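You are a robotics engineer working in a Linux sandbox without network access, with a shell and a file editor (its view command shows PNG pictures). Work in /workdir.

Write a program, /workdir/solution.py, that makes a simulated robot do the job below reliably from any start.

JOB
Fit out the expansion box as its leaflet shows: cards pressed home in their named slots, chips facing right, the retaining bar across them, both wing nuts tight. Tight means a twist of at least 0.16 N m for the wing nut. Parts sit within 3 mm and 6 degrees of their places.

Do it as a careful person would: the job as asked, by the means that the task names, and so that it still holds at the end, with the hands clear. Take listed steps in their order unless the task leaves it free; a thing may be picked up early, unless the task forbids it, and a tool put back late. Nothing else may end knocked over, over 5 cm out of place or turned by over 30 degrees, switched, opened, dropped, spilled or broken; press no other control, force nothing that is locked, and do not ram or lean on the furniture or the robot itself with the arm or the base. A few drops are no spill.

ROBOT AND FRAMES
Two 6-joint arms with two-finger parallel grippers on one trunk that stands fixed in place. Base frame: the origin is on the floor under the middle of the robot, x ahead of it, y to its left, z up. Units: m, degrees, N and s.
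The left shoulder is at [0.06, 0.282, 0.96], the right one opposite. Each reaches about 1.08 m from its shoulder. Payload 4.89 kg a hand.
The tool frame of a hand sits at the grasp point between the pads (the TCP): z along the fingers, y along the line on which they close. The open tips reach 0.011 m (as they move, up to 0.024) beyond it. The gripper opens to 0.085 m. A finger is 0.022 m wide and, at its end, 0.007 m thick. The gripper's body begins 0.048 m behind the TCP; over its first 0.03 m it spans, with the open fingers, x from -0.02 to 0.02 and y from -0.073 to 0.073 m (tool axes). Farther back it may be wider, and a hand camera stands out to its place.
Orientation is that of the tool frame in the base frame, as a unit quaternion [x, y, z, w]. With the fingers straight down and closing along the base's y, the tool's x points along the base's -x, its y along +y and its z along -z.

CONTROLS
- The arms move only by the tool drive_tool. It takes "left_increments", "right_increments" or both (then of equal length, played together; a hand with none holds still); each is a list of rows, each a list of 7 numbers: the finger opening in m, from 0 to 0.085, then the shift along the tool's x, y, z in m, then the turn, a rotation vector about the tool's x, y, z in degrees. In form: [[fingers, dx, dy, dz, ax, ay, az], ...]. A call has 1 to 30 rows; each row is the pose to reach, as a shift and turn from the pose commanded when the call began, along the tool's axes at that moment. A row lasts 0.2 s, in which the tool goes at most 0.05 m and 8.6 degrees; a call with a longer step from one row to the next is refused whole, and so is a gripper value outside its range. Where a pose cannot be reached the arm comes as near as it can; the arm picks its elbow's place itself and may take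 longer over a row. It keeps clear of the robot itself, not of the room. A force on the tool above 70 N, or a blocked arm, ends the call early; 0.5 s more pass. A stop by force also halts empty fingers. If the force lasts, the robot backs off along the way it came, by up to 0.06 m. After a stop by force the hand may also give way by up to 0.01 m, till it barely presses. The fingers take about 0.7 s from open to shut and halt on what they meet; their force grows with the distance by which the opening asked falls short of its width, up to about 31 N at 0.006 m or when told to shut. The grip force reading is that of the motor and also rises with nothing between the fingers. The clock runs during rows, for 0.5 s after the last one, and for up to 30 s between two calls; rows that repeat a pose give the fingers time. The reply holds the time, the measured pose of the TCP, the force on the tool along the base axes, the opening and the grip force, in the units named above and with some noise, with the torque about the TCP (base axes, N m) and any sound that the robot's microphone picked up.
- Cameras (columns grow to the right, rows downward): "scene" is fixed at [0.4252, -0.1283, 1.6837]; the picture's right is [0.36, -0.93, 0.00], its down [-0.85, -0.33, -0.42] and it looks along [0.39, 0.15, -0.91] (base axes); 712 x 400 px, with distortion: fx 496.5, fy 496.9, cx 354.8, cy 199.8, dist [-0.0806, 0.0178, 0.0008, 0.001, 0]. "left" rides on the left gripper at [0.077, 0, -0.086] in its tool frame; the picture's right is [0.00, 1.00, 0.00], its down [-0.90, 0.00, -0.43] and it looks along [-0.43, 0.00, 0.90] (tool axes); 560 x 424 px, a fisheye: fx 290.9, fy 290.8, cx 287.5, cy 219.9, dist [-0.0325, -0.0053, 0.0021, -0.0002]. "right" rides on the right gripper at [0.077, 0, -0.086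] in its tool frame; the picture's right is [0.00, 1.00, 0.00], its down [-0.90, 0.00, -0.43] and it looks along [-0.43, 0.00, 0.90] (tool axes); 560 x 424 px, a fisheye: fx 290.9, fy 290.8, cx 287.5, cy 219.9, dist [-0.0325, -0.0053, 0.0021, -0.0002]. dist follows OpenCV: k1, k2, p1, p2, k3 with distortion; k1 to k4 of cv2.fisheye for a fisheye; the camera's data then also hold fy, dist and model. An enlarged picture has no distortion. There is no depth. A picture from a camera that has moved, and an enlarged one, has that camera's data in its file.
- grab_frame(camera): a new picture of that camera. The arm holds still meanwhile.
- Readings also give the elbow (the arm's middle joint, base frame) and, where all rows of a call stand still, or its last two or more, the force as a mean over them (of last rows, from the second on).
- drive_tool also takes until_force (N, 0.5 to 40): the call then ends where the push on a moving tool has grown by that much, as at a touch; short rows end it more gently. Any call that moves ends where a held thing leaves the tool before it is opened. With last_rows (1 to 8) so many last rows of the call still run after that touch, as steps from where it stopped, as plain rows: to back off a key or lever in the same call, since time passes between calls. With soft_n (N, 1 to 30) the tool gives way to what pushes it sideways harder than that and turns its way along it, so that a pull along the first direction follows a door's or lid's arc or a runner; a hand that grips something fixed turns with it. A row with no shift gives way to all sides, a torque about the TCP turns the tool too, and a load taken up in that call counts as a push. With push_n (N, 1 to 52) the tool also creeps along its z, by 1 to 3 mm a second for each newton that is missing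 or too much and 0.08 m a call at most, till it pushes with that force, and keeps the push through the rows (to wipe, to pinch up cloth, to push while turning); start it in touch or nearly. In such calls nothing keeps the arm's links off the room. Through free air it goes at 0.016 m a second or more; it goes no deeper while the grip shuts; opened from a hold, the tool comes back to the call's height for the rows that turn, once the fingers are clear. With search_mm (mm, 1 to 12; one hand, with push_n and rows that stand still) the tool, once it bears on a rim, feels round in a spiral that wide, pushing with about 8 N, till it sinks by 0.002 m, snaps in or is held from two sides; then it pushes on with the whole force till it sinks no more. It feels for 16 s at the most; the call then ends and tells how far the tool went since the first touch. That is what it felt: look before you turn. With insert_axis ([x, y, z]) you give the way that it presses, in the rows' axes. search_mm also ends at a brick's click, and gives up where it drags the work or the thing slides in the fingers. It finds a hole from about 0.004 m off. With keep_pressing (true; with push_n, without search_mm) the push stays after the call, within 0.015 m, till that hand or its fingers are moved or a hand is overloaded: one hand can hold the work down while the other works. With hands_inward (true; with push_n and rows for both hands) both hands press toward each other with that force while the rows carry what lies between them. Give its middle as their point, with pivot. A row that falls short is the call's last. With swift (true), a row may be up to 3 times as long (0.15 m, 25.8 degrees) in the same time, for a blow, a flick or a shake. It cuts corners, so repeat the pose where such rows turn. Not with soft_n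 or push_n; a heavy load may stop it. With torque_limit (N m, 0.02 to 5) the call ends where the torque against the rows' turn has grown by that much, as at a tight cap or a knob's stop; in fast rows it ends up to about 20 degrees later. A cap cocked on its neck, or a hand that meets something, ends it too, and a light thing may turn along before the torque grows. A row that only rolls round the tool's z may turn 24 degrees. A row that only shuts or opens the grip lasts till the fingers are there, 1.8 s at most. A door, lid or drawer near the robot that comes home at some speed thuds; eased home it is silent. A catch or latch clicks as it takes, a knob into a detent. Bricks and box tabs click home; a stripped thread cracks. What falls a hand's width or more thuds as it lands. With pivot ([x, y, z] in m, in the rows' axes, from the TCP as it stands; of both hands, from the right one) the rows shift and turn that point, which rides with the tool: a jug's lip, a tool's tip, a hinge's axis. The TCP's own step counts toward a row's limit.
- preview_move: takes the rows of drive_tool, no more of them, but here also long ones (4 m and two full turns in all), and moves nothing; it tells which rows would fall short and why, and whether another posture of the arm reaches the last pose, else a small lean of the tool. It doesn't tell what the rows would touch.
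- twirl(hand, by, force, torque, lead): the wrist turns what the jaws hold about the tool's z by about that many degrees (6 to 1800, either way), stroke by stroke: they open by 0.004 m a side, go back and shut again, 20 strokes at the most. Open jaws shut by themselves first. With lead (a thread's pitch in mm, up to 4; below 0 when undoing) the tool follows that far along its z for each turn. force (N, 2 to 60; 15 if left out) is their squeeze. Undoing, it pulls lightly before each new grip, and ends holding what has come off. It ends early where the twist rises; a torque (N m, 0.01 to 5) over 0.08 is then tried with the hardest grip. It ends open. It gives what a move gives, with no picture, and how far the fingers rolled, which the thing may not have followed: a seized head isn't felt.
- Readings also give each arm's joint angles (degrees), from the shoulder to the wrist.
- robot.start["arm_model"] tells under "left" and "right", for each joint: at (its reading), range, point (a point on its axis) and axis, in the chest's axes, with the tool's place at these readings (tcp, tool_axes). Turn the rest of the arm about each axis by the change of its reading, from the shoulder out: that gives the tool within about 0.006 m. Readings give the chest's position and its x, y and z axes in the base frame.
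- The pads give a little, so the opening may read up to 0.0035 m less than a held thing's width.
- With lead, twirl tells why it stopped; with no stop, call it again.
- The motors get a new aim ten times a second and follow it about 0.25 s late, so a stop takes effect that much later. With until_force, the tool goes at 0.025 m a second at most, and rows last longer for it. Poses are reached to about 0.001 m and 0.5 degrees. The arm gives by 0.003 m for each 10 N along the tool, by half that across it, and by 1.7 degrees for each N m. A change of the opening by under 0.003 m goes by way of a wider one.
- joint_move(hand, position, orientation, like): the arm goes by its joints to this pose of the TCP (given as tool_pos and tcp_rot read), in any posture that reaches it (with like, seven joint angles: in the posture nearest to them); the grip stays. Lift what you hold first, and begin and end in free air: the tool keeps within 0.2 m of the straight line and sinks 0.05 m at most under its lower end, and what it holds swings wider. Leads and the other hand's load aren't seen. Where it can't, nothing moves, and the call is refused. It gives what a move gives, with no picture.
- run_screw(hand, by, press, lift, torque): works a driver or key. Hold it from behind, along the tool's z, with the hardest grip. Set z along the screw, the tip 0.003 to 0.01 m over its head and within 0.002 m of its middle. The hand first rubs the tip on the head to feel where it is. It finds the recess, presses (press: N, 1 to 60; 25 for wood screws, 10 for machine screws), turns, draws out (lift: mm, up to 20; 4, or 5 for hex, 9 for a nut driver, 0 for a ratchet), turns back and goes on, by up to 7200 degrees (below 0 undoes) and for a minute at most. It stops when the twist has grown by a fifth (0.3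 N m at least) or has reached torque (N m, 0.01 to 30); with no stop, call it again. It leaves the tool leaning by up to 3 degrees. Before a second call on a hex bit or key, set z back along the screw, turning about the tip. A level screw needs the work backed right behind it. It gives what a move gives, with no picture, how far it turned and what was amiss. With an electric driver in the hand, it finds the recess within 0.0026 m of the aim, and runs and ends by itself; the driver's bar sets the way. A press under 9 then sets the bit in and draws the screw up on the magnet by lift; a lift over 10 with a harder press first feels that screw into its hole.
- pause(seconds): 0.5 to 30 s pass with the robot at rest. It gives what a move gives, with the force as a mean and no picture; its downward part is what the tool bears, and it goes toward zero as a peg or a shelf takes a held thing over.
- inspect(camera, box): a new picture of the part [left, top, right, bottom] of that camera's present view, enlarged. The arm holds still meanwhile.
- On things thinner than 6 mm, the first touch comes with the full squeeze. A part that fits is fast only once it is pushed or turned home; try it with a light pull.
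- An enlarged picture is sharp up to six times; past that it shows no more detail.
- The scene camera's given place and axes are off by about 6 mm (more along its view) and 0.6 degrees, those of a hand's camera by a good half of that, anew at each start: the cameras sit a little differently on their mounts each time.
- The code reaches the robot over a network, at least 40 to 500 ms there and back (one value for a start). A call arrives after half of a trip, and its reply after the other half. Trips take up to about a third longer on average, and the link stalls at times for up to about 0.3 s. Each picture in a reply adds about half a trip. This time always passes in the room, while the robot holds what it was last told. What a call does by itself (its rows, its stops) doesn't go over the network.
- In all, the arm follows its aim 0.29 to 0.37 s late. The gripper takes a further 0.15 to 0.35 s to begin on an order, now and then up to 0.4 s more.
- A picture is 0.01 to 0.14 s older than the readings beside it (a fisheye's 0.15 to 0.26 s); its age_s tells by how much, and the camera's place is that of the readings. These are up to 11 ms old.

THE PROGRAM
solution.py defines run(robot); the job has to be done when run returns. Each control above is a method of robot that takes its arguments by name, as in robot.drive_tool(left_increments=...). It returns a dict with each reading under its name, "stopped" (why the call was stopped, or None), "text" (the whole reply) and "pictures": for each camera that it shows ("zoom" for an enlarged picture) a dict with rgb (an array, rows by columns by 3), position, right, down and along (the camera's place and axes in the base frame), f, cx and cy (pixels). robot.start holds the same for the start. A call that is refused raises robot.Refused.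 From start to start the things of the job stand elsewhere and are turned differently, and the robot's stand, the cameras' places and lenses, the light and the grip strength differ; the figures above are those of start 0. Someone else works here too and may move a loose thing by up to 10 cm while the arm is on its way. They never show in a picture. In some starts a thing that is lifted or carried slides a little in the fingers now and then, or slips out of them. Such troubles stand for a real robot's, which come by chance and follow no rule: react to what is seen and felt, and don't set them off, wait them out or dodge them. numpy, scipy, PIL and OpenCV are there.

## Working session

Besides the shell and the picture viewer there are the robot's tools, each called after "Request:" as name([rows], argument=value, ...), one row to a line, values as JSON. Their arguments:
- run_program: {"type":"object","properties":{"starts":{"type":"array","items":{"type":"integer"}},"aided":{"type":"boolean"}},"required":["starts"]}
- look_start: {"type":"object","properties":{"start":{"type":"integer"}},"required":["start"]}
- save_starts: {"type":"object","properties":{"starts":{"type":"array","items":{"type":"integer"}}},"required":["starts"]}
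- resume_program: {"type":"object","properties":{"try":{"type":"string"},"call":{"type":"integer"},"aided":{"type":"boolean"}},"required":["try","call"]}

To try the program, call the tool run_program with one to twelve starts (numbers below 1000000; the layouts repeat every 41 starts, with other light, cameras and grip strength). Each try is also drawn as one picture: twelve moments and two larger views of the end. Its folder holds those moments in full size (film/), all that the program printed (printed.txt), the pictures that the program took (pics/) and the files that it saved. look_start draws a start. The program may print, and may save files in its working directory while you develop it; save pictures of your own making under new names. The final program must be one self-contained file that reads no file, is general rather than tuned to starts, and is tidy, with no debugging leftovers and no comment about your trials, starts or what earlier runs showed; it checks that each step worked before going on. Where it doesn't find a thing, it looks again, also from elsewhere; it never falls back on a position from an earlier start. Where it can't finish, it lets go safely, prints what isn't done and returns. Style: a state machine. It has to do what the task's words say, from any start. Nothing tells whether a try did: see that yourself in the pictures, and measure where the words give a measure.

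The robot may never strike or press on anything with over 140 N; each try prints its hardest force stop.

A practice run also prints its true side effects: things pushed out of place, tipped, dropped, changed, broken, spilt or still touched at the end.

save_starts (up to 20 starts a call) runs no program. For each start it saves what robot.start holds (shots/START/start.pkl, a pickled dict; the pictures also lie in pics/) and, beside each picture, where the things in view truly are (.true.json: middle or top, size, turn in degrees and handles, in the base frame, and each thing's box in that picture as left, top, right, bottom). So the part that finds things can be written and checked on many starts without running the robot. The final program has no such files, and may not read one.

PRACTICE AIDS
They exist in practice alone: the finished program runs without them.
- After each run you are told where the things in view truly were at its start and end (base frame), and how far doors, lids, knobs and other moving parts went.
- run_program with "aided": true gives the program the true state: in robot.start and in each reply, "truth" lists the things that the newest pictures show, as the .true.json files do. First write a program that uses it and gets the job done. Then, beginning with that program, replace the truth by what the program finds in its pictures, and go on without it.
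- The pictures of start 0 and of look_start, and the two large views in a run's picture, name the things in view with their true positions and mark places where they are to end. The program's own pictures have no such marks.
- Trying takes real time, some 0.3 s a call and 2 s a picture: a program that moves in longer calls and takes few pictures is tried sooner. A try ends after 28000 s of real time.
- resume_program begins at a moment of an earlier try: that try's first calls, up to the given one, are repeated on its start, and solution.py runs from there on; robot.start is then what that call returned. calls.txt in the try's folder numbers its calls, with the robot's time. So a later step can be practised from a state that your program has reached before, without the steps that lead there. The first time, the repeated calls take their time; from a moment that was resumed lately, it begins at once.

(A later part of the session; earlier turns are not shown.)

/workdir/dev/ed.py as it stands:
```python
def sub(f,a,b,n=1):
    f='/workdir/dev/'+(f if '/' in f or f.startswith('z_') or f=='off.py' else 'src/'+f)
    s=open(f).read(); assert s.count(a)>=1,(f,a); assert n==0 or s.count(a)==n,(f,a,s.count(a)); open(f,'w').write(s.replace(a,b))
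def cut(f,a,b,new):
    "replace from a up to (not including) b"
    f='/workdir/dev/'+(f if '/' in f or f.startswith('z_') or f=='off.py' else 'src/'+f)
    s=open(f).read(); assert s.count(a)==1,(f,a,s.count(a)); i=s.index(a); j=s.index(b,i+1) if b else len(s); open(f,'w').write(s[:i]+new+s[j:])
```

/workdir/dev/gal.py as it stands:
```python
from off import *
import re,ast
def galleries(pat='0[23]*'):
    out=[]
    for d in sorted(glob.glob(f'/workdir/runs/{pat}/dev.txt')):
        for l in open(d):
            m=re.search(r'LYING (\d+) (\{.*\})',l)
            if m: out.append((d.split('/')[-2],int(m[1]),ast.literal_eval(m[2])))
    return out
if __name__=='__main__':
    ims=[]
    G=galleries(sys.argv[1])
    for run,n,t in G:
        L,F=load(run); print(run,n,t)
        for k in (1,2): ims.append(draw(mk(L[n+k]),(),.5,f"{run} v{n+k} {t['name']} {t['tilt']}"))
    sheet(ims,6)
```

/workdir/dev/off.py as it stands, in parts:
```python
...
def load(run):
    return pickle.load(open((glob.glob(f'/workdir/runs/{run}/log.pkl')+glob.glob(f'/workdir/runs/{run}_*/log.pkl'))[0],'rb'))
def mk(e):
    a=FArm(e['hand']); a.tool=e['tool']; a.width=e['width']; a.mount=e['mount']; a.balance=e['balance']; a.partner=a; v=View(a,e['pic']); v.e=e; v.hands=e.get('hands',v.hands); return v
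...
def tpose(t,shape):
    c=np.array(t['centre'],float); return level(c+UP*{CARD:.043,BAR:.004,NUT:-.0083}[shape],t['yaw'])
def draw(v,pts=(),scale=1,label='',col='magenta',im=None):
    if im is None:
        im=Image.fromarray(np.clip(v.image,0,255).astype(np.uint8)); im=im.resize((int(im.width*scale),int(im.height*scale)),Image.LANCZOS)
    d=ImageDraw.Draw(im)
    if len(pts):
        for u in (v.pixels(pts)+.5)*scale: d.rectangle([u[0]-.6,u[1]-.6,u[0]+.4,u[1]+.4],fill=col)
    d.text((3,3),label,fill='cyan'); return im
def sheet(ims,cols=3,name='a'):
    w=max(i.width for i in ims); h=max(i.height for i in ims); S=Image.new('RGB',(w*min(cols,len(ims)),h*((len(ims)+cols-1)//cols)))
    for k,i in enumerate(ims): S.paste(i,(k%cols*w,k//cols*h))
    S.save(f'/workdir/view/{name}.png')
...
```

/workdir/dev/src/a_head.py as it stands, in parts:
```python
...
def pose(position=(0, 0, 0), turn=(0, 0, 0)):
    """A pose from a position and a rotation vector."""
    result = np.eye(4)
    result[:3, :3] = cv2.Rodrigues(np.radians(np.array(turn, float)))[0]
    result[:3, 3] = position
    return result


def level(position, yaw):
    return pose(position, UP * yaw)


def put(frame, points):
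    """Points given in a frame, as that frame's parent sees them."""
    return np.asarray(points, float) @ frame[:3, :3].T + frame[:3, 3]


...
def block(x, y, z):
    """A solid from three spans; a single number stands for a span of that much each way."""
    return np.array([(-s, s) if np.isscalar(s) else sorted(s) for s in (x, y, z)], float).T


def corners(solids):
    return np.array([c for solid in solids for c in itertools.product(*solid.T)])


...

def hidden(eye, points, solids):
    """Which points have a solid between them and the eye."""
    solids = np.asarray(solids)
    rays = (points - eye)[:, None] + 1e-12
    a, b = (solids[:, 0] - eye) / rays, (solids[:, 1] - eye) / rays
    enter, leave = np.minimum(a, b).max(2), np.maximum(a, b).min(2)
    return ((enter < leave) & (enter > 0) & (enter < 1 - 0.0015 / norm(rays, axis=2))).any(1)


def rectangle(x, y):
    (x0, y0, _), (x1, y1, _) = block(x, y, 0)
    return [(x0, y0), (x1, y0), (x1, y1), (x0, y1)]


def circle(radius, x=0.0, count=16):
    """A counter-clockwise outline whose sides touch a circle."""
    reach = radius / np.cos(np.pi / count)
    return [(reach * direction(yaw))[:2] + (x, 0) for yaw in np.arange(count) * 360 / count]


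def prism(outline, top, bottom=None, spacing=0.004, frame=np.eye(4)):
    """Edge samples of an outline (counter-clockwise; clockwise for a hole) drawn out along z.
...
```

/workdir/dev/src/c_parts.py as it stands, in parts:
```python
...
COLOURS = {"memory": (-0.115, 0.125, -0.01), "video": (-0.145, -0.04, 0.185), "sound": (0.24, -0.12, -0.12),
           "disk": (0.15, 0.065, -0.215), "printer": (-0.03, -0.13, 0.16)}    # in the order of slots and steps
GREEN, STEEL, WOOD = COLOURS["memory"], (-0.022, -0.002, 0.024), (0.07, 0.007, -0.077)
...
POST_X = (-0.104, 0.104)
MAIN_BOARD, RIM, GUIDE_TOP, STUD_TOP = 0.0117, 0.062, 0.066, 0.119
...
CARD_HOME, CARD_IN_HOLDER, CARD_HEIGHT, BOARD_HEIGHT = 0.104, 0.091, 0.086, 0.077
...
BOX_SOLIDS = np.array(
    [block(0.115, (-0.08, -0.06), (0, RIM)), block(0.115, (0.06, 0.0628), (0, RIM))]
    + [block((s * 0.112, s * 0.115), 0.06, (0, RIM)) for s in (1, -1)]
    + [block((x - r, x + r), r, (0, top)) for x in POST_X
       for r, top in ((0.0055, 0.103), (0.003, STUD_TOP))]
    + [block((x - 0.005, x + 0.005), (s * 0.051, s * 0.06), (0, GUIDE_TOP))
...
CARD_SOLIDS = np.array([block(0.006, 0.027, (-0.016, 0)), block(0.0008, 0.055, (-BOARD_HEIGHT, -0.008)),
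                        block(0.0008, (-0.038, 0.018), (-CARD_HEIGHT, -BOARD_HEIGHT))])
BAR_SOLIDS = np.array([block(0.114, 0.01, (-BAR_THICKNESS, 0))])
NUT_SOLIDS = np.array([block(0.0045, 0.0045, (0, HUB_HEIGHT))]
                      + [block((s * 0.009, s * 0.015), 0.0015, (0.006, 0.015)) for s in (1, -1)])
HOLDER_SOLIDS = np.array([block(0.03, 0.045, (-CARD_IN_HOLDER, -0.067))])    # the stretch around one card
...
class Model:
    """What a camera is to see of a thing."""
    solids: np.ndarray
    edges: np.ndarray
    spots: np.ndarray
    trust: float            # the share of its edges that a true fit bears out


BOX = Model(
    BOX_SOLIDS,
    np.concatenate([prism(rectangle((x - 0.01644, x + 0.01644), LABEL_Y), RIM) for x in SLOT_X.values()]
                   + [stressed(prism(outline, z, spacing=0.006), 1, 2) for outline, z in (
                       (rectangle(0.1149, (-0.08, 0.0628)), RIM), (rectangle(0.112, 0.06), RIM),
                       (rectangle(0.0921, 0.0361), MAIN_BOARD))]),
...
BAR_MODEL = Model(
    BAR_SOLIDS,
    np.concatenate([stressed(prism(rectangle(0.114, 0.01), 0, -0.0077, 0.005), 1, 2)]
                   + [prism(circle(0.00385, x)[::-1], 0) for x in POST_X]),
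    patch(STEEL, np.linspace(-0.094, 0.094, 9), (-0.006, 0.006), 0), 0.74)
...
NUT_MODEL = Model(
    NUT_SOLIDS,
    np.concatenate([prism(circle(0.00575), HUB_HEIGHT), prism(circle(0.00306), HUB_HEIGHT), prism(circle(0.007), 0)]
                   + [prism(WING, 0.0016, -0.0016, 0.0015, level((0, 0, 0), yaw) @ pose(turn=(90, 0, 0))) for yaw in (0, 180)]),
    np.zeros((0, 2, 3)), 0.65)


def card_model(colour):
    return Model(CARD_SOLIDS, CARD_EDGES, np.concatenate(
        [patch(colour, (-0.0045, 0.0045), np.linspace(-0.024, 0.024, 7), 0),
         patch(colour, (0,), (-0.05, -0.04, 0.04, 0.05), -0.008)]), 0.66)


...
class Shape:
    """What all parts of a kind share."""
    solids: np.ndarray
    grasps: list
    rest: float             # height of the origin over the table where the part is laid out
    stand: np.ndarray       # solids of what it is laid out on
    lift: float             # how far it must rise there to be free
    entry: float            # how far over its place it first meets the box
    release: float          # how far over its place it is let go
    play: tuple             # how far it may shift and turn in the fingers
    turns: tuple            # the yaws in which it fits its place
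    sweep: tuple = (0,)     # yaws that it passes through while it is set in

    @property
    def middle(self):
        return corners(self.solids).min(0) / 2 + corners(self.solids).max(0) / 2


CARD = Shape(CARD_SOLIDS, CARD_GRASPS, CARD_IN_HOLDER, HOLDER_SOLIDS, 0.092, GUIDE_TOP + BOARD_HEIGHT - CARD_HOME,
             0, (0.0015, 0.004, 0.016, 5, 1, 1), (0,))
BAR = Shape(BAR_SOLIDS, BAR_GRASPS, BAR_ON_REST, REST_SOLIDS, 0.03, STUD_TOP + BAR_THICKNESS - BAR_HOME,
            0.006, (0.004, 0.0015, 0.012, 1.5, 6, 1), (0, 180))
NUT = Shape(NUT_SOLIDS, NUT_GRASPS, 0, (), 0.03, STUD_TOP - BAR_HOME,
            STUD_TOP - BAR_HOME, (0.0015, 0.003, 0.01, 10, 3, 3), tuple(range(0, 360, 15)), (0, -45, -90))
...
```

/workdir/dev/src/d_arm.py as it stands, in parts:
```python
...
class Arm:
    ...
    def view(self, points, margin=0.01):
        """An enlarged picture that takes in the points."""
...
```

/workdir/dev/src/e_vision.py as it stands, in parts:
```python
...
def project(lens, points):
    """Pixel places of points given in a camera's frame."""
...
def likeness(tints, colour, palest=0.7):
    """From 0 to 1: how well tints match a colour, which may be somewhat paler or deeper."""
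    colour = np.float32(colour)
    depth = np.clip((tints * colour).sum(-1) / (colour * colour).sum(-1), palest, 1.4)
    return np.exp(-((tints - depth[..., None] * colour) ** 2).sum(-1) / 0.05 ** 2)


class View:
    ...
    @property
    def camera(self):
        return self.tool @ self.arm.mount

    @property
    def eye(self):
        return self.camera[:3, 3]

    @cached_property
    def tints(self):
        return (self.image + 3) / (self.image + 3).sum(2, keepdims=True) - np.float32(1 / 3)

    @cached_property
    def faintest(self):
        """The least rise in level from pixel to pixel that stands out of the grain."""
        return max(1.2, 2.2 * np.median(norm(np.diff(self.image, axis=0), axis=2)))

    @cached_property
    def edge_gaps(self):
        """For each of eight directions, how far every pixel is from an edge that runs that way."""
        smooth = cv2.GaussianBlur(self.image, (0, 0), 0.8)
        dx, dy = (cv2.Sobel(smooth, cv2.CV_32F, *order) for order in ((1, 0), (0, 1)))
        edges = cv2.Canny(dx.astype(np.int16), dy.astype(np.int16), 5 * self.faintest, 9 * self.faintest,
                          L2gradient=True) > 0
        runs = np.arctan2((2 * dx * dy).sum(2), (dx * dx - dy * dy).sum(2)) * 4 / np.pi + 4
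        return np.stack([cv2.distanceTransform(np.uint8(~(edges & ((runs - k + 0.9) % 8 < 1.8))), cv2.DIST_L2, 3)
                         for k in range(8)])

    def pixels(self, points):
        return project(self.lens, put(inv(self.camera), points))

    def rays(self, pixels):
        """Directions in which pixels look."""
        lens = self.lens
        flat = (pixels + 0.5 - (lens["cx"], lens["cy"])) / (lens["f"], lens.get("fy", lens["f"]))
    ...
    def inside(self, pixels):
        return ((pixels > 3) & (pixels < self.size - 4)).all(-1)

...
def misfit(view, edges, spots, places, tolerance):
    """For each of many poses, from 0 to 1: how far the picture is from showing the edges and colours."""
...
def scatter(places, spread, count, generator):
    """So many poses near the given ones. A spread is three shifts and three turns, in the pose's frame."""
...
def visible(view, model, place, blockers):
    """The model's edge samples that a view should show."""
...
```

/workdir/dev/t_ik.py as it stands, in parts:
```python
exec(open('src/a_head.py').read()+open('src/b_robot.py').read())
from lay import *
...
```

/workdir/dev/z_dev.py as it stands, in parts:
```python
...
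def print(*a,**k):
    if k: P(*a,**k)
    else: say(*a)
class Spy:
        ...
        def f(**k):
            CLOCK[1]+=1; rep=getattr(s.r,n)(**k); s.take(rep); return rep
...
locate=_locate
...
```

View /workdir/view/a.png

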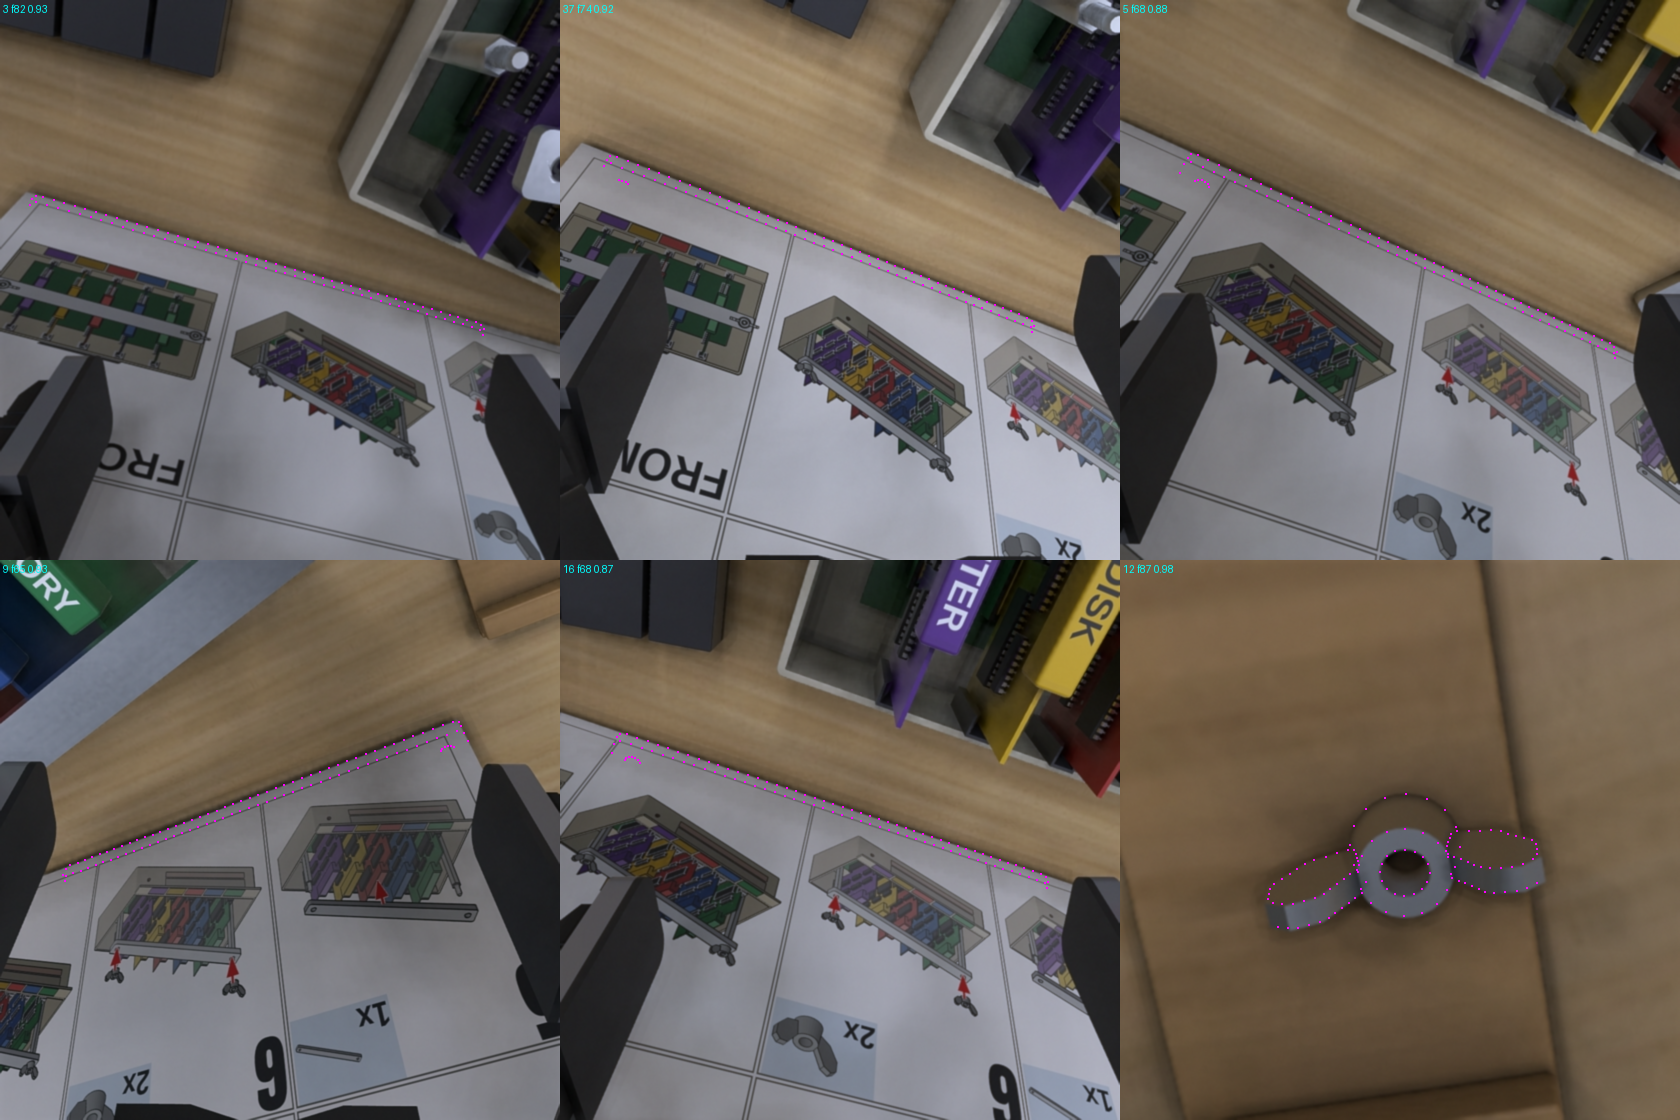

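```bash
cd /workdir/dev && cp -r src old/src_032 && python3 - <<'E'
from ed import *
cut('a_head.py','def hidden(','def rectangle(','''def entry(eye, rays, solids):
    """How many times its length each ray must be drawn out from the eye to meet a solid."""
    solids = np.asarray(solids)
    a, b = ((solids[:, k] - eye) / (rays[:, None] + 1e-12) for k in (0, 1))
    enter, leave = np.minimum(a, b).max(2), np.maximum(a, b).min(2)
    return np.where((enter < leave) & (enter > 0), enter, np.inf).min(1)


def hidden(eye, points, solids):
    """Which points have a solid between them and the eye."""
    return entry(eye, points - eye, solids) < 1 - 0.0015 / norm(points - eye, axis=1)


def filling(solids, spacing):
    """Grains that fill solids. A grain is two vectors: its place and its areas as seen along x, y and z."""
    grains = []
    for low, high in solids:
        size = high - low
        cells = list(itertools.product(*[(np.arange(count) + 0.5) / count for count in np.ceil(size / spacing)]))
        grains += [(low + size * cell, size.prod() / size / len(cells)) for cell in cells]
    return np.array(grains)


''')
sub('c_parts.py','''def card_model(colour):''','''# Models for a part that may show any of its sides.
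UPSIDE_DOWN = pose(turn=(0, 180, 0))
CARD_OUTLINE = [(-0.0551, -0.008), (-0.0551, -BOARD_HEIGHT), (-0.038, -BOARD_HEIGHT), (-0.038, -CARD_HEIGHT),
                (0.018, -CARD_HEIGHT), (0.018, -BOARD_HEIGHT), (0.0551, -BOARD_HEIGHT), (0.0551, -0.008)]
LOOSE_CARD = Model(
    CARD_SOLIDS,
    np.concatenate([prism(rectangle(0.0058, 0.0267), -0.0003, -0.0155, 0.002),
                    prism(CARD_OUTLINE, 0.0008, -0.0008, frame=level((0, 0, 0), 90) @ pose(turn=(90, 0, 0)))]),
    NO_SPOTS, 0.6)
LOOSE_BAR = Model(
    BAR_SOLIDS,
    np.concatenate([BAR_MODEL.edges] + [prism(circle(0.00385, x)[::-1], 0.0077, frame=UPSIDE_DOWN) for x in POST_X]),
    NO_SPOTS, 0.62)
LOOSE_NUT = Model(
    NUT_SOLIDS,
    np.concatenate([NUT_MODEL.edges] + [prism(circle(radius), 0, frame=UPSIDE_DOWN) for radius in (0.007, 0.00306)]),
    NO_SPOTS, 0.65)


def card_model(colour):''')
sub('c_parts.py','    np.zeros((0, 2, 3)), 0.65)','    NO_SPOTS, 0.65)')
sub('c_parts.py','BOX = Model(\n','NO_SPOTS = np.zeros((0, 2, 3))\nBOX = Model(\n')
E
cat > src/f_loose.py <<'E'


# ------------------------------------------------------------------------- finding what has fallen

class Clue:
    """What a view says about where a part of some colour may be, given the things that are known.
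    Of those, look-alikes may show that colour themselves."""

    def __init__(self, view, colour, things, lookalikes):
        self.view = view
        rows, columns = np.mgrid[2:view.size[1]:4, 2:view.size[0]:4]
        rays = view.rays(np.c_[columns.ravel(), rows.ravel()])
        self.depth, lookalike = (
            cv2.resize(np.min([entry(put(inv(frame), view.eye), rays @ frame[:3, :3], solids)
                               for frame, solids in group], axis=0).reshape(rows.shape),
                       tuple(view.size), interpolation=cv2.INTER_NEAREST)
            for group in ([*view.hands, *things, *lookalikes], lookalikes))
        match = likeness(view.tints, colour, 0.6)
        if colour == STEEL:
            match *= view.image.mean(2) > 0.55 * np.median(view.image)
        else:
            match = cv2.morphologyEx(match, cv2.MORPH_CLOSE, np.ones((15, 15)))
        self.support = np.float32(np.where(match > 0.45, np.where(lookalike > self.depth, 1, 0.15), -0.6))

    def blobs(self, area):
        """Where the colour shows on at least a tenth of an area: points on what is behind, the nearest in size first."""
        mask = cv2.morphologyEx(np.uint8((self.support == 1) & (self.depth > 0.17) & (self.depth < 0.8)),
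                                cv2.MORPH_OPEN, np.ones((3, 3)))
        count, labels = cv2.connectedComponents(cv2.dilate(mask, np.ones((15, 15))))
        found = []
        for label in range(1, count):
            rows, columns = np.nonzero((labels == label) & (mask > 0))
            depth = np.percentile(self.depth[rows, columns], 20)
            share = len(rows) * (depth / self.view.lens["f"]) ** 2 / area
            if 0.1 < share < 3:
                ray = self.view.rays(np.array([[columns.mean(), rows.mean()]]))[0]
                found.append((abs(np.log(share / 0.7)), self.view.eye + depth * ray))
        return [point for _, point in sorted(found, key=lambda option: option[0])]

    def backing(self, points):
        """Up to 1 where points (in the camera's frame) show the colour, 0 where hidden, else below 0."""
        pixels = project(self.view.lens, points)
        index = self.view.index(pixels)
        return self.support[index] * (self.view.inside(pixels) & (norm(points, axis=-1) < self.depth[index] + 0.003))

    def cover(self, grains, places):
        """For each of many poses, the area that it accounts for, less that which speaks against it."""
        local = (inv(self.view.camera) @ places).astype(np.float32)
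        turns, shifts = local[:, :3, :3].transpose(0, 2, 1), local[:, None, :3, 3]
        sights = np.abs(shifts @ local[:, :3, :3])[:, 0] / norm(shifts, axis=2)
        return (self.backing(np.float32(grains[:, 0]) @ turns + shifts) * (sights @ grains[:, 1].T)).sum(1)


def hunt_loose(clues, shape, point, reach):
    """Poses near a point, turned any way, that account for what the clues show; the best first."""
    generator = np.random.default_rng(0)
    size, back = shape.radius, pose(-shape.middle)
    points = point + generator.uniform(-reach, reach, (60000, 3))
    points = points[np.argsort(-sum(clue.backing(put(inv(clue.view.camera), points)) for clue in clues))[:1500]]
    places = np.tile(np.eye(4), (24000, 1, 1))
    places[:, :3, :3] = Rotation.random(len(places), random_state=0).as_matrix()
    places[:, :3, 3] = np.resize(points, (len(places), 3))
    edges = shape.loose.edges[::len(shape.loose.edges) // 110 + 1]

    def worth(places, tolerance=None):
        total = sum(clue.cover(shape.grains, places @ back) for clue in clues) / shape.area
        return total - sum(misfit(clue.view, edges, (), places @ back, tolerance) for clue in clues if tolerance)

    def apart(places, worths, count):
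        marks, kept = put_all(places, 0.7 * size * np.eye(3)), []
        for k in np.argsort(-worths)[:2000]:
            if len(kept) < count and (np.abs(marks[kept] - marks[k]).max((1, 2)) > 0.12 * size).all():
                kept.append(k)
        return places[kept]

    places = apart(places, worth(places), 300)
    for step, (count, brood) in enumerate(((200, 16), (100, 20), (50, 30), (12, 40), (30, 40), (20, 50), (10, 70), (5, 90))):
        if step == 4:
            places = np.concatenate([places @ pose(turn=turn) for turn in 180 * np.vstack([np.zeros(3), np.eye(3)])])
        turn = (20, 14, 9, 6, 8, 5, 3, 1.5)[step]
        spread = np.repeat((np.radians(turn) * min(size, 0.04), turn), 3)
        young = np.concatenate([places, scatter(places, spread, brood * len(places), generator)])
        worths = worth(young, 0.003 if step >= 4 else None).reshape(-1, len(places))
        places = apart(young[worths.argmax(0) * len(places) + np.arange(len(places))], worths.max(0), count)
    return places @ back
E
python3 - <<'E'
import sys; sys.path.insert(0,'/workdir/dev')
from ed import *
sub('f_loose.py','put_all(places, 0.7 * size * np.eye(3))','0.7 * size * places[:, :3, :3] + places[:, :3, 3:]')
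cut('c_parts.py','    @property\n    def middle','CARD = Shape','''    @cached_property
    def middle(self):
        return corners(self.solids).min(0) / 2 + corners(self.solids).max(0) / 2

    @cached_property
    def radius(self):
        return norm(corners(self.solids) - self.middle, axis=1).max()

    @cached_property
    def grains(self):
        return filling(self.solids, min(self.radius / 6, 0.0115))

    @cached_property
    def area(self):
        """The most that it shows of itself."""
        return self.grains[:, 1].sum(0).max()


''')
sub('c_parts.py','''    solids: np.ndarray
    grasps: list
''','''    solids: np.ndarray
    loose: Model
    grasps: list
''')
sub('c_parts.py','Shape(CARD_SOLIDS, ','Shape(CARD_SOLIDS, LOOSE_CARD, ')
sub('c_parts.py','Shape(BAR_SOLIDS, ','Shape(BAR_SOLIDS, LOOSE_BAR, ')
sub('c_parts.py','Shape(NUT_SOLIDS, ','Shape(NUT_SOLIDS, LOOSE_NUT, ')
E
cat > t8.py <<'E'
from gal import *
ims=[]
G=galleries(sys.argv[1]); pick=[int(a) for a in sys.argv[2:]] or range(len(G))
for gi in pick:
    run,n,t=G[gi]
    L,F=load(run); e=L[n+1]; name=t['name']; shape=CARD if 'card' in name else BAR if 'bar' in name else NUT
    colour=COLOURS[name.split()[0]] if shape is CARD else STEEL
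    box=e['box']; things=[(box,BOX_SOLIDS),(box,[block(1,1,(-.1,0))])]
    seen={}
    for x in L[n:n+5]:
        for u in x['truth']:
            if 'card' in u['name'] and 'holder' not in u['name'] and u['name']!=name: seen[u['name']]=u
    for u in seen.values():
        if u['tilt']<5:
            things.append((tpose(u,CARD),CARD_SOLIDS))
            if u['centre'][2]<.795: things.append((tpose(u,CARD),HOLDER_SOLIDS))
    alike=[(box,[block(.092,.036,(0,MAIN_BOARD))])]
    t0=time.time(); c0=Clue(mk(L[n]),colour,things,alike); bl=c0.blobs(shape.area)
    views=[mk(L[n+k]) for k in (1,2,3)]; clues=[Clue(v,colour,things,alike) for v in views]; t1=time.time()
    if not bl: print(gi,run,'no blob'); bl=[np.array(t['centre'])]
    P=hunt_loose(clues,shape,bl[0],shape.radius+.02); t2=time.time()
    fits=[locate(views,shape.loose,p,(.003,.003,.003,3,3,3),things) for p in P]; t3=time.time()
    cov=[sum(c.cover(shape.grains,p[None])[0] for c in clues)/shape.area/3 for p,_ in fits]
    p,sh=max(fits,key=lambda f:f[1])
    print(gi,run,name,t['tilt'],'blobs',len(bl),((bl[0]-t['centre'])*1000).round(),'err',((put(p,shape.middle)-t['centre'])*1000).round(1),'tilt',round(np.degrees(np.arccos(p[2,2]))),[f'{f[1]:.2f}/{c:.2f}/{np.degrees(np.arccos(f[0][2,2])):.0f}' for f,c in zip(fits,cov)],f'{t1-t0:.1f} {t2-t1:.1f} {t3-t2:.1f}s')
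    ims.append(draw(views[0],put(p,visible(views[0],shape.loose,p,things)[:,0]),.6,f'{gi} {sh:.2f}'))
sheet(ims,5)
E
python3 t8.py '0[23]*'
```

```text
0 029_start10 memory card 180 blobs 2 [-16. 143.  -4.] err [ 10.7 136.2 -46.5] tilt 44 ['0.46/0.04/149', '0.55/0.04/147', '0.45/0.01/32', '0.59/0.03/44', '0.40/0.03/24'] 1.0 2.5 1.3s
1 029_start11 printer card 31 blobs 1 [ 10.  -5. -12.] err [ 0.3 -0.1  0.5] tilt 31 ['0.77/0.43/31', '0.62/0.44/30', '0.60/0.45/30', '0.44/0.44/35', '0.40/0.43/25'] 1.0 2.9 1.8s
2 029_start13 memory card 137 blobs 3 [ 17.  16. -24.] err [-0.1 -0.2 -0.5] tilt 137 ['0.83/0.52/137', '0.89/0.53/137', '0.56/0.57/43', '0.47/0.57/42', '0.53/0.59/42'] 1.2 3.2 2.7s
3 029_start13 sound card 90 blobs 2 [ -3.  -1. -11.] err [-0.4  0.3 -1.3] tilt 90 ['0.91/0.93/90', '0.81/0.90/90', '0.54/0.93/88', '0.56/0.94/84', '0.46/0.93/82'] 0.8 2.9 2.4s
4 029_start15 memory card 146 blobs 2 [-11.  -8. -46.] err [ 0.8 -0.7  0.3] tilt 146 ['0.81/0.18/146', '0.89/0.18/146', '0.53/0.17/33', '0.52/0.17/33', '0.58/0.19/143'] 1.1 2.9 2.3s
5 029_start2 memory card 27 blobs 4 [-62.  36. -10.] err [-14.1 -20.  -55.1] tilt 96 ['0.31/0.25/90', '0.32/0.25/97', '0.33/0.25/96', '0.27/0.28/96', '0.30/0.25/101'] 0.9 3.3 2.1s
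6 029_start3 memory card 86 blobs 3 [-2. -1.  3.] err [0.2 0.7 0.3] tilt 85 ['0.82/0.61/85', '0.47/0.62/68', '0.88/0.61/85', '0.53/0.63/80', '0.67/0.61/82'] 1.0 2.7 1.6s
7 029_start7 memory card 110 blobs 3 [ 21.   6. -29.] err [-0.4 -0.2 -0.3] tilt 110 ['0.84/0.46/110', '0.41/0.47/109', '0.30/0.49/74', '0.27/0.45/72', '0.31/0.50/75'] 1.1 2.7 2.2s
8 029_start8 memory card 41 blobs 4 [-62.  23.  -0.] err [ -9.2 -30.4 -40.1] tilt 90 ['0.32/0.31/88', '0.22/0.32/57', '0.19/0.28/50', '0.36/0.30/90', '0.21/0.31/55'] 1.2 3.0 2.5s
9 030_start10 wing nut 122 blobs 1 [ 1. -0. -5.] err [0.9 0.3 0.4] tilt 129 ['0.76/1.16/133', '0.85/1.15/129', '0.81/1.17/132', '0.72/1.12/136', '0.63/1.12/132'] 1.3 3.0 1.9s
10 030_start22 disk card 0 blobs 2 [-146.  192.  -54.] err [-128.1  143.3  -64.9] tilt 61 ['0.00/0.00/61', '0.00/0.00/127', '0.00/0.00/72', '0.00/0.00/142', '0.00/0.00/88'] 0.8 2.8 0.1s
11 030_start22 printer card 28 blobs 1 [-16. -20.  -5.] err [ 0.2 -0.  -0.3] tilt 27 ['0.86/0.14/28', '0.87/0.15/27', '0.35/0.15/7', '0.40/0.13/44', '0.43/0.13/45'] 1.1 3.0 1.8s
12 032_start20 printer card 162 blobs 1 [ 23. -14. -29.] err [ 0.5 -0.3 -0.6] tilt 162 ['0.67/0.63/17', '0.64/0.62/17', '0.93/0.55/162', '0.85/0.54/162', '0.48/0.62/25'] 1.1 3.0 2.3s
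```

View /workdir/view/a.png

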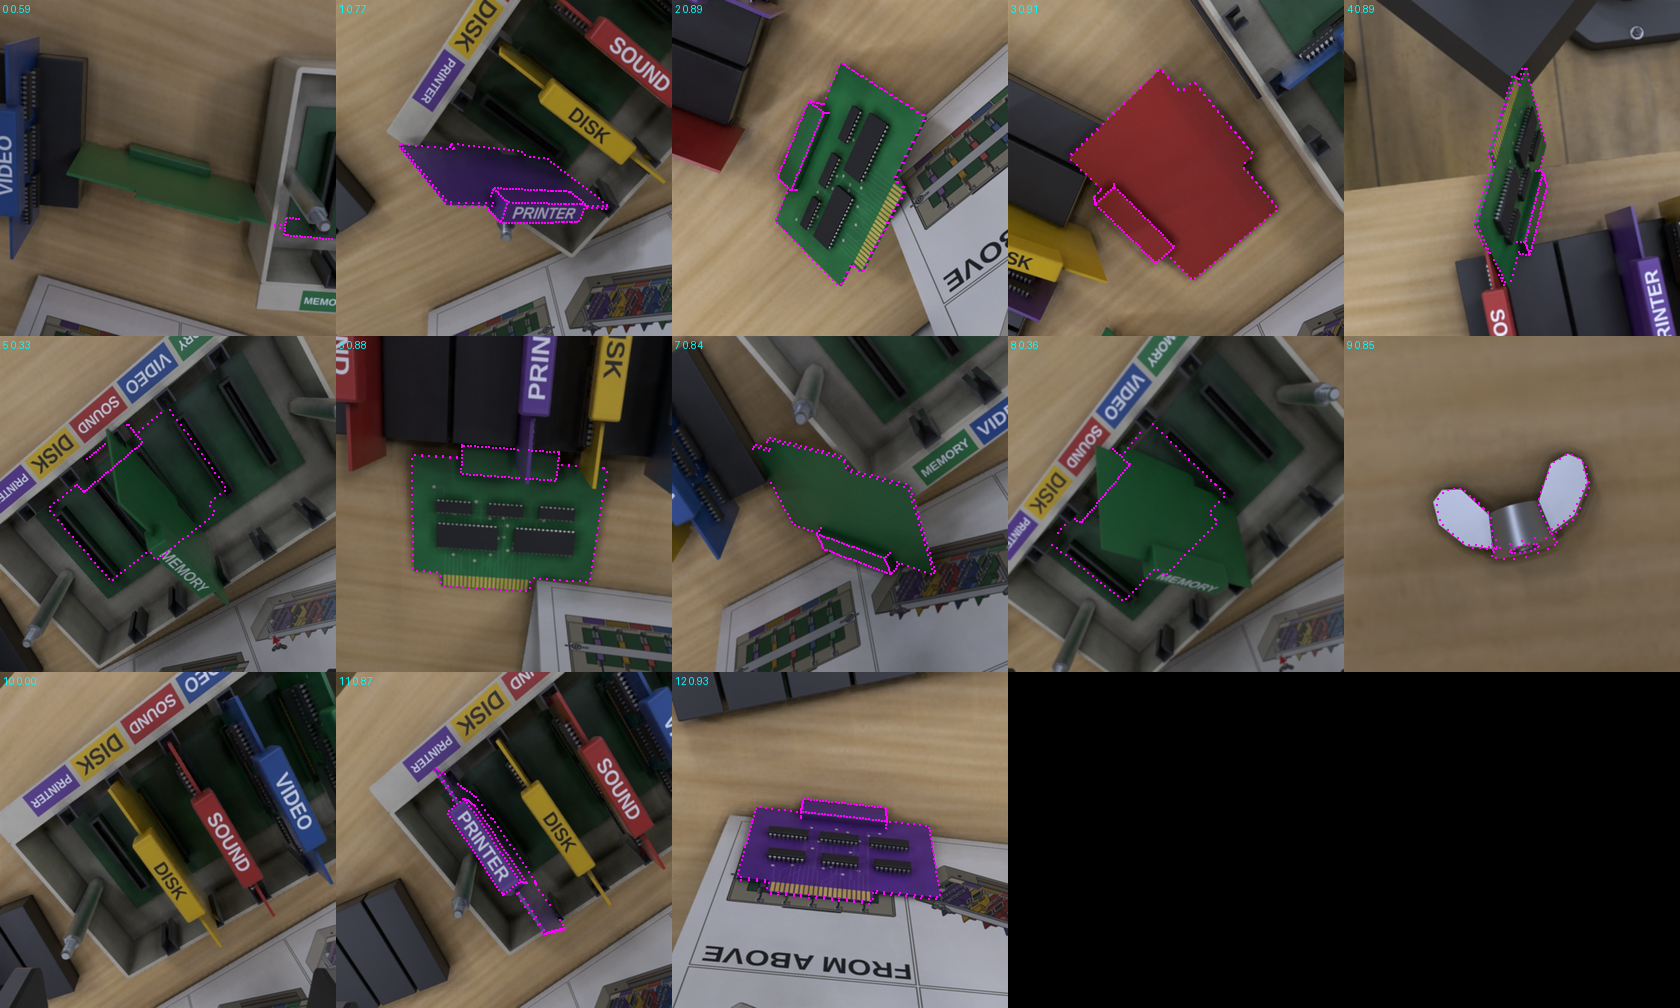

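```bash
cd /workdir/dev && cat > t9.py <<'E'
from gal import *
ims=[]
G=galleries(sys.argv[1]); pick=[int(a) for a in sys.argv[2:]] or range(len(G))
for gi in pick:
    run,n,t=G[gi]
    L,F=load(run); e=L[n+1]; name=t['name']; shape=CARD if 'card' in name else BAR if 'bar' in name else NUT
    colour=COLOURS[name.split()[0]] if shape is CARD else STEEL
    box=e['box']; things=[(box,BOX_SOLIDS),(box,[block(1,1,(-.1,0))])]
    alike=[(box,[block(.112,.06,(0,MAIN_BOARD))])]
    for k in (0,2):
        v=mk(L[n+k]); c=Clue(v,colour,things,alike)
        ims+= [draw(v,(),.6,f'{gi}')]
        im=np.zeros(v.image.shape,np.uint8); im[...,1]=np.clip(c.support,0,1)*255; im[...,2]=(c.support>0)*120; im[...,0]=np.clip(1-c.depth,0,1)*100
        ims.append(Image.fromarray(im).resize(ims[-1].size))
sheet(ims,4)
E
python3 t9.py '0[23]*' 0 5 8 10
```

```text
(no output)
```

View /workdir/view/a.png

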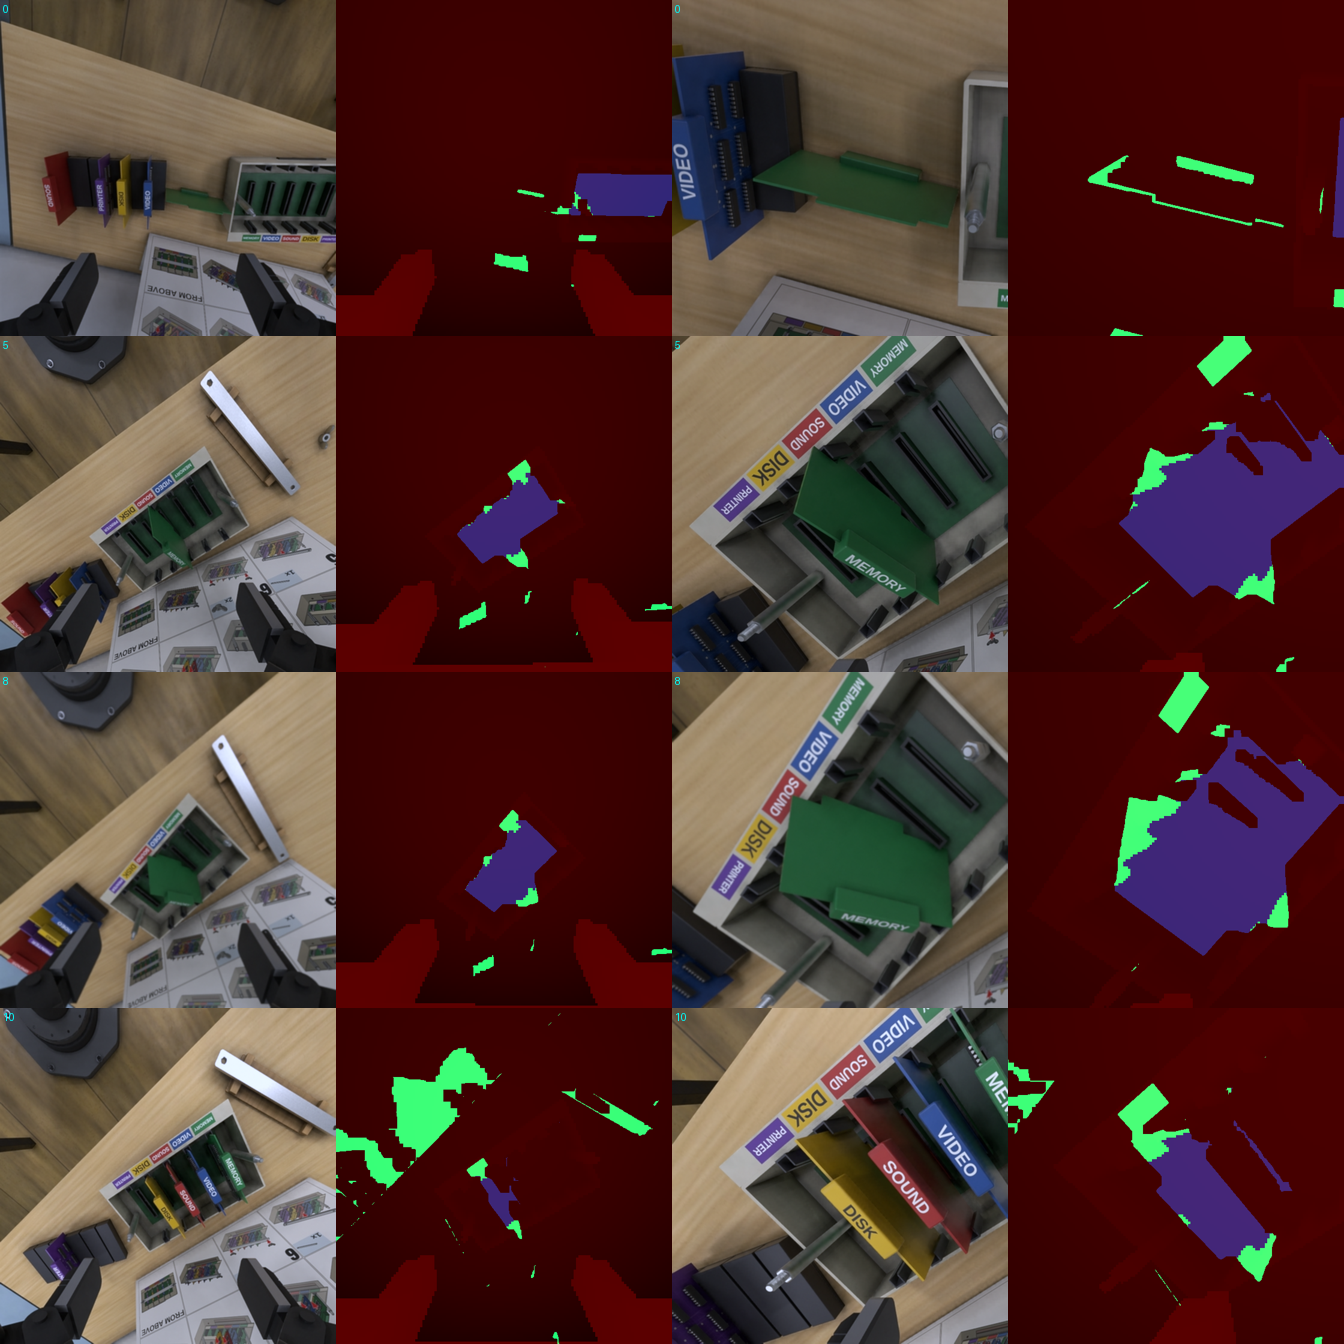

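```bash
cd /workdir/dev && cat > t10.py <<'E'
from gal import *
G=galleries('0[23]*')
im=Image.new('RGB',(1000,1000),'white'); d=ImageDraw.Draw(im)
A=np.array([[1,-.5,-.5],[0,.866,-.866]])
def xy(t): return 500+1000*(np.asarray(t)@A.T)*(1,-1)
rng=np.random.default_rng(0)
for run,n,t in G:
    L,F=load(run)
    for k in (0,1,2,3):
        v=mk(L[n+k]); i=rng.integers(0,560,(2,1500)); T=v.tints[i[0],i[1]]; C=v.image[i[0],i[1]]
        for p,c in zip(xy(T),C): d.rectangle([p[0]-1,p[1]-1,p[0],p[1]],fill=tuple(int(x) for x in np.clip(c*1.2,0,255)))
for c in [*COLOURS.values(),WOOD,STEEL]:
    for q,col in ((xy(c),'red'),(xy(np.add(c,WOOD)),'blue')): d.ellipse([q[0]-5,q[1]-5,q[0]+5,q[1]+5],outline=col)
for r in (100,200,300): d.ellipse([500-r,500-r,500+r,500+r],outline='grey')
im.save('/workdir/view/a.png')
E
python3 t10.py
```

```text
(no output)
```

View /workdir/view/a.png

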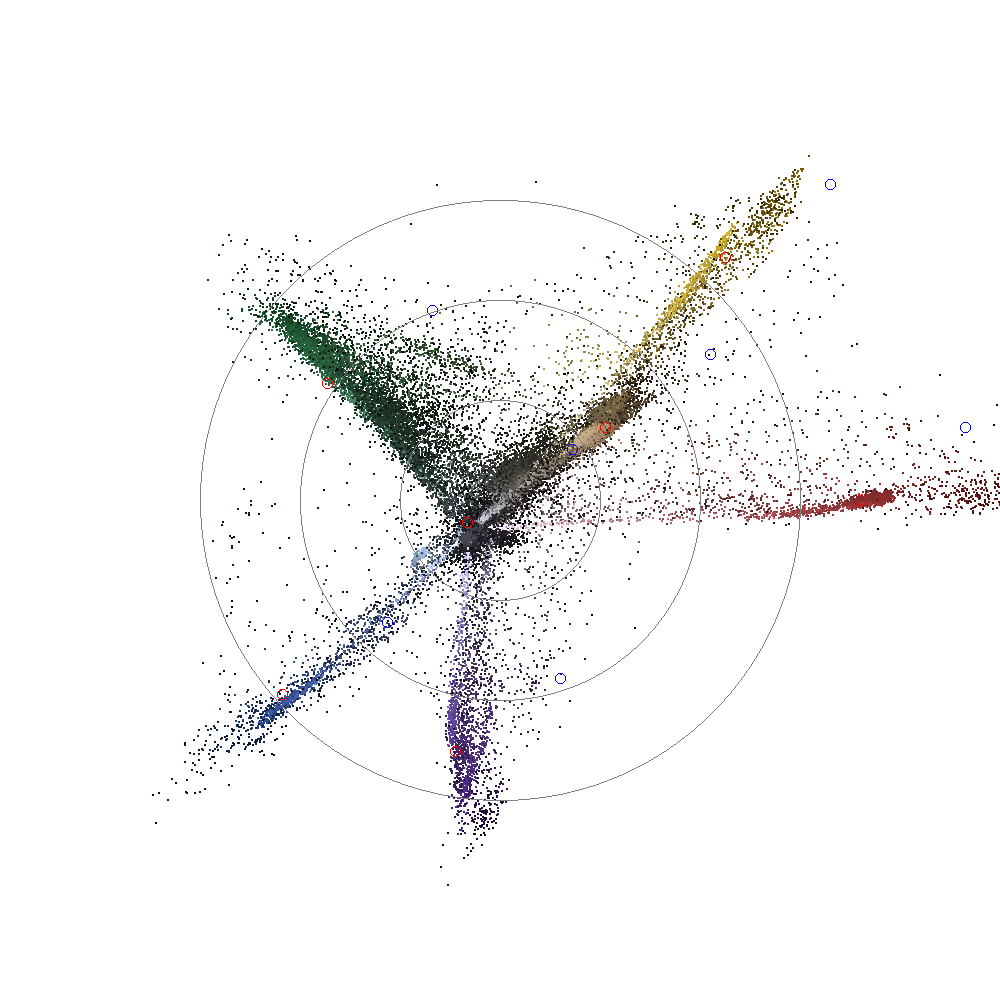

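```bash
cd /workdir/dev && python3 - <<'E'
from ed import *
cut('f_loose.py','        match = likeness(view.tints, colour, 0.6)','    def blobs','''        if colour == STEEL:
            sure = np.zeros(self.depth.shape, bool)
            likely = (likeness(view.tints, STEEL, 0.6) > 0.45) & (view.image.mean(2) > 0.55 * np.median(view.image))
        else:
            hue = np.divide(colour, norm(colour))
            strength = view.tints @ hue * (view.tints @ hue > 0.79 * norm(view.tints, axis=2))
            sure, likely = (cv2.morphologyEx(np.uint8(cv2.medianBlur(np.float32(strength), 5) > least), cv2.MORPH_CLOSE, np.ones((15, 15))) > 0
                            for least in (1.0 * norm(colour), max(0.4 * norm(colour), 1.75 * hue @ WOOD)))
        self.support = np.float32(np.where(sure | likely & (lookalike > self.depth), 1, np.where(likely, 0.1, -0.6)))

''')
sub('./t8.py',"alike=[(box,[block(.092,.036,(0,MAIN_BOARD))])]","alike=[(box,BOX_SOLIDS)]+[(box,[block(.112,.06,(0,MAIN_BOARD))])]*(shape is CARD)+e['backdrop']")
sub('./t9.py',"alike=[(box,[block(.112,.06,(0,MAIN_BOARD))])]","alike=[(box,BOX_SOLIDS)]+[(box,[block(.112,.06,(0,MAIN_BOARD))])]*(shape is CARD)+e['backdrop']")
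sub('./t8.py',"alike=[(box,BOX","e['backdrop']=[(e['backdrop'][0][0]@pose(turn=(-12,0,0)),[block(.22,(0,.05),(0,.31))])]; alike=[(box,BOX")
sub('./t9.py',"alike=[(box,BOX","e['backdrop']=[(e['backdrop'][0][0]@pose(turn=(-12,0,0)),[block(.22,(0,.05),(0,.31))])]; alike=[(box,BOX")
E
python3 t8.py '0[23]*'; python3 t9.py '0[23]*' 0 5 8 10
```

```text
0 029_start10 memory card 180 blobs 1 [ 14.  13. -38.] err [-0.3 -0.3 -0.1] tilt 180 ['0.84/0.17/180', '0.62/0.19/179', '0.45/0.17/154', '0.47/0.17/154', '0.46/0.17/152'] 1.9 3.3 2.6s
1 029_start11 printer card 31 blobs 2 [  2. -16. -11.] err [ 0.2 -0.   0.8] tilt 31 ['0.78/0.22/31', '0.72/0.22/31', '0.35/0.18/13', '0.29/0.18/9', '0.22/0.21/13'] 1.5 2.7 2.0s
2 029_start13 memory card 137 blobs 1 [ 10.  -4. -18.] err [-0.  -0.2 -0.6] tilt 137 ['0.88/0.52/137', '0.53/0.57/42', '0.58/0.55/43', '0.81/0.50/136', '0.81/0.50/136'] 1.8 2.4 2.4s
3 029_start13 sound card 90 blobs 1 [ -3.  -1. -11.] err [-0.4  0.3 -1.3] tilt 90 ['0.92/0.93/90', '0.70/0.91/87', '0.63/0.95/86', '0.44/0.98/91', '0.84/0.90/89'] 1.2 2.2 1.5s
4 029_start15 memory card 146 blobs 1 [-10.  -8. -46.] err [ 0.8 -0.7  0.1] tilt 146 ['0.89/0.25/146', '0.83/0.24/146', '0.87/0.25/146', '0.54/0.25/34', '0.52/0.24/33'] 1.5 2.7 1.6s
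5 029_start2 memory card 27 blobs 1 [ -5. -16. -58.] err [-17.9 -35.7 -53.5] tilt 81 ['0.32/0.39/81', '0.26/0.33/83', '0.29/0.38/81', '0.26/0.34/86', '0.26/0.38/81'] 1.2 2.0 1.3s
6 029_start3 memory card 86 blobs 1 [-3. -1.  4.] err [0.1 0.7 0.6] tilt 84 ['0.88/0.58/86', '0.88/0.57/84', '0.82/0.60/85', '0.52/0.61/84', '0.53/0.51/85'] 1.2 2.0 1.2s
7 029_start7 memory card 110 blobs 1 [ 15.  -9. -35.] err [-0.4 -0.2 -0.3] tilt 110 ['0.83/0.44/110', '0.73/0.43/110', '0.49/0.45/109', '0.43/0.43/110', '0.32/0.44/74'] 1.2 2.0 1.5s
8 029_start8 memory card 41 blobs 1 [ 10. -18. -46.] err [ -1.4 -14.6 -50.9] tilt 82 ['0.30/0.65/82', '0.16/0.67/85', '0.17/0.72/90', '0.20/0.71/84', '0.14/0.72/89'] 1.2 2.0 1.3s
9 030_start10 wing nut 122 blobs 2 [ 123. -118.   -4.] err [ 159.3 -106.2    7.5] tilt 41 ['0.00/0.00/41', '0.00/0.00/37', '0.00/0.00/76', '0.00/0.00/54', '0.00/0.00/40'] 1.3 2.2 0.0s
10 030_start22 no blob
10 030_start22 disk card 0 blobs 1 [0. 0. 0.] err [-0.1  0.5  0.1] tilt 0 ['0.93/0.14/0', '0.95/0.14/0', '0.93/0.14/1', '0.93/0.13/0', '0.41/0.10/8'] 1.2 2.0 1.4s
11 030_start22 printer card 28 blobs 1 [-71.  78.  31.] err [-67.7  84.   56.8] tilt 179 ['0.83/0.00/179', '0.80/0.00/175', '0.45/0.06/18', '0.59/0.01/180', '0.83/0.01/177'] 1.1 1.9 1.0s
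12 032_start20 printer card 162 blobs 2 [-4.  1.  7.] err [ 0.5 -0.3 -0.7] tilt 162 ['0.94/0.43/162', '0.85/0.42/162', '0.66/0.46/17', '0.64/0.47/18', '0.76/0.39/164'] 1.1 1.9 1.4s
```

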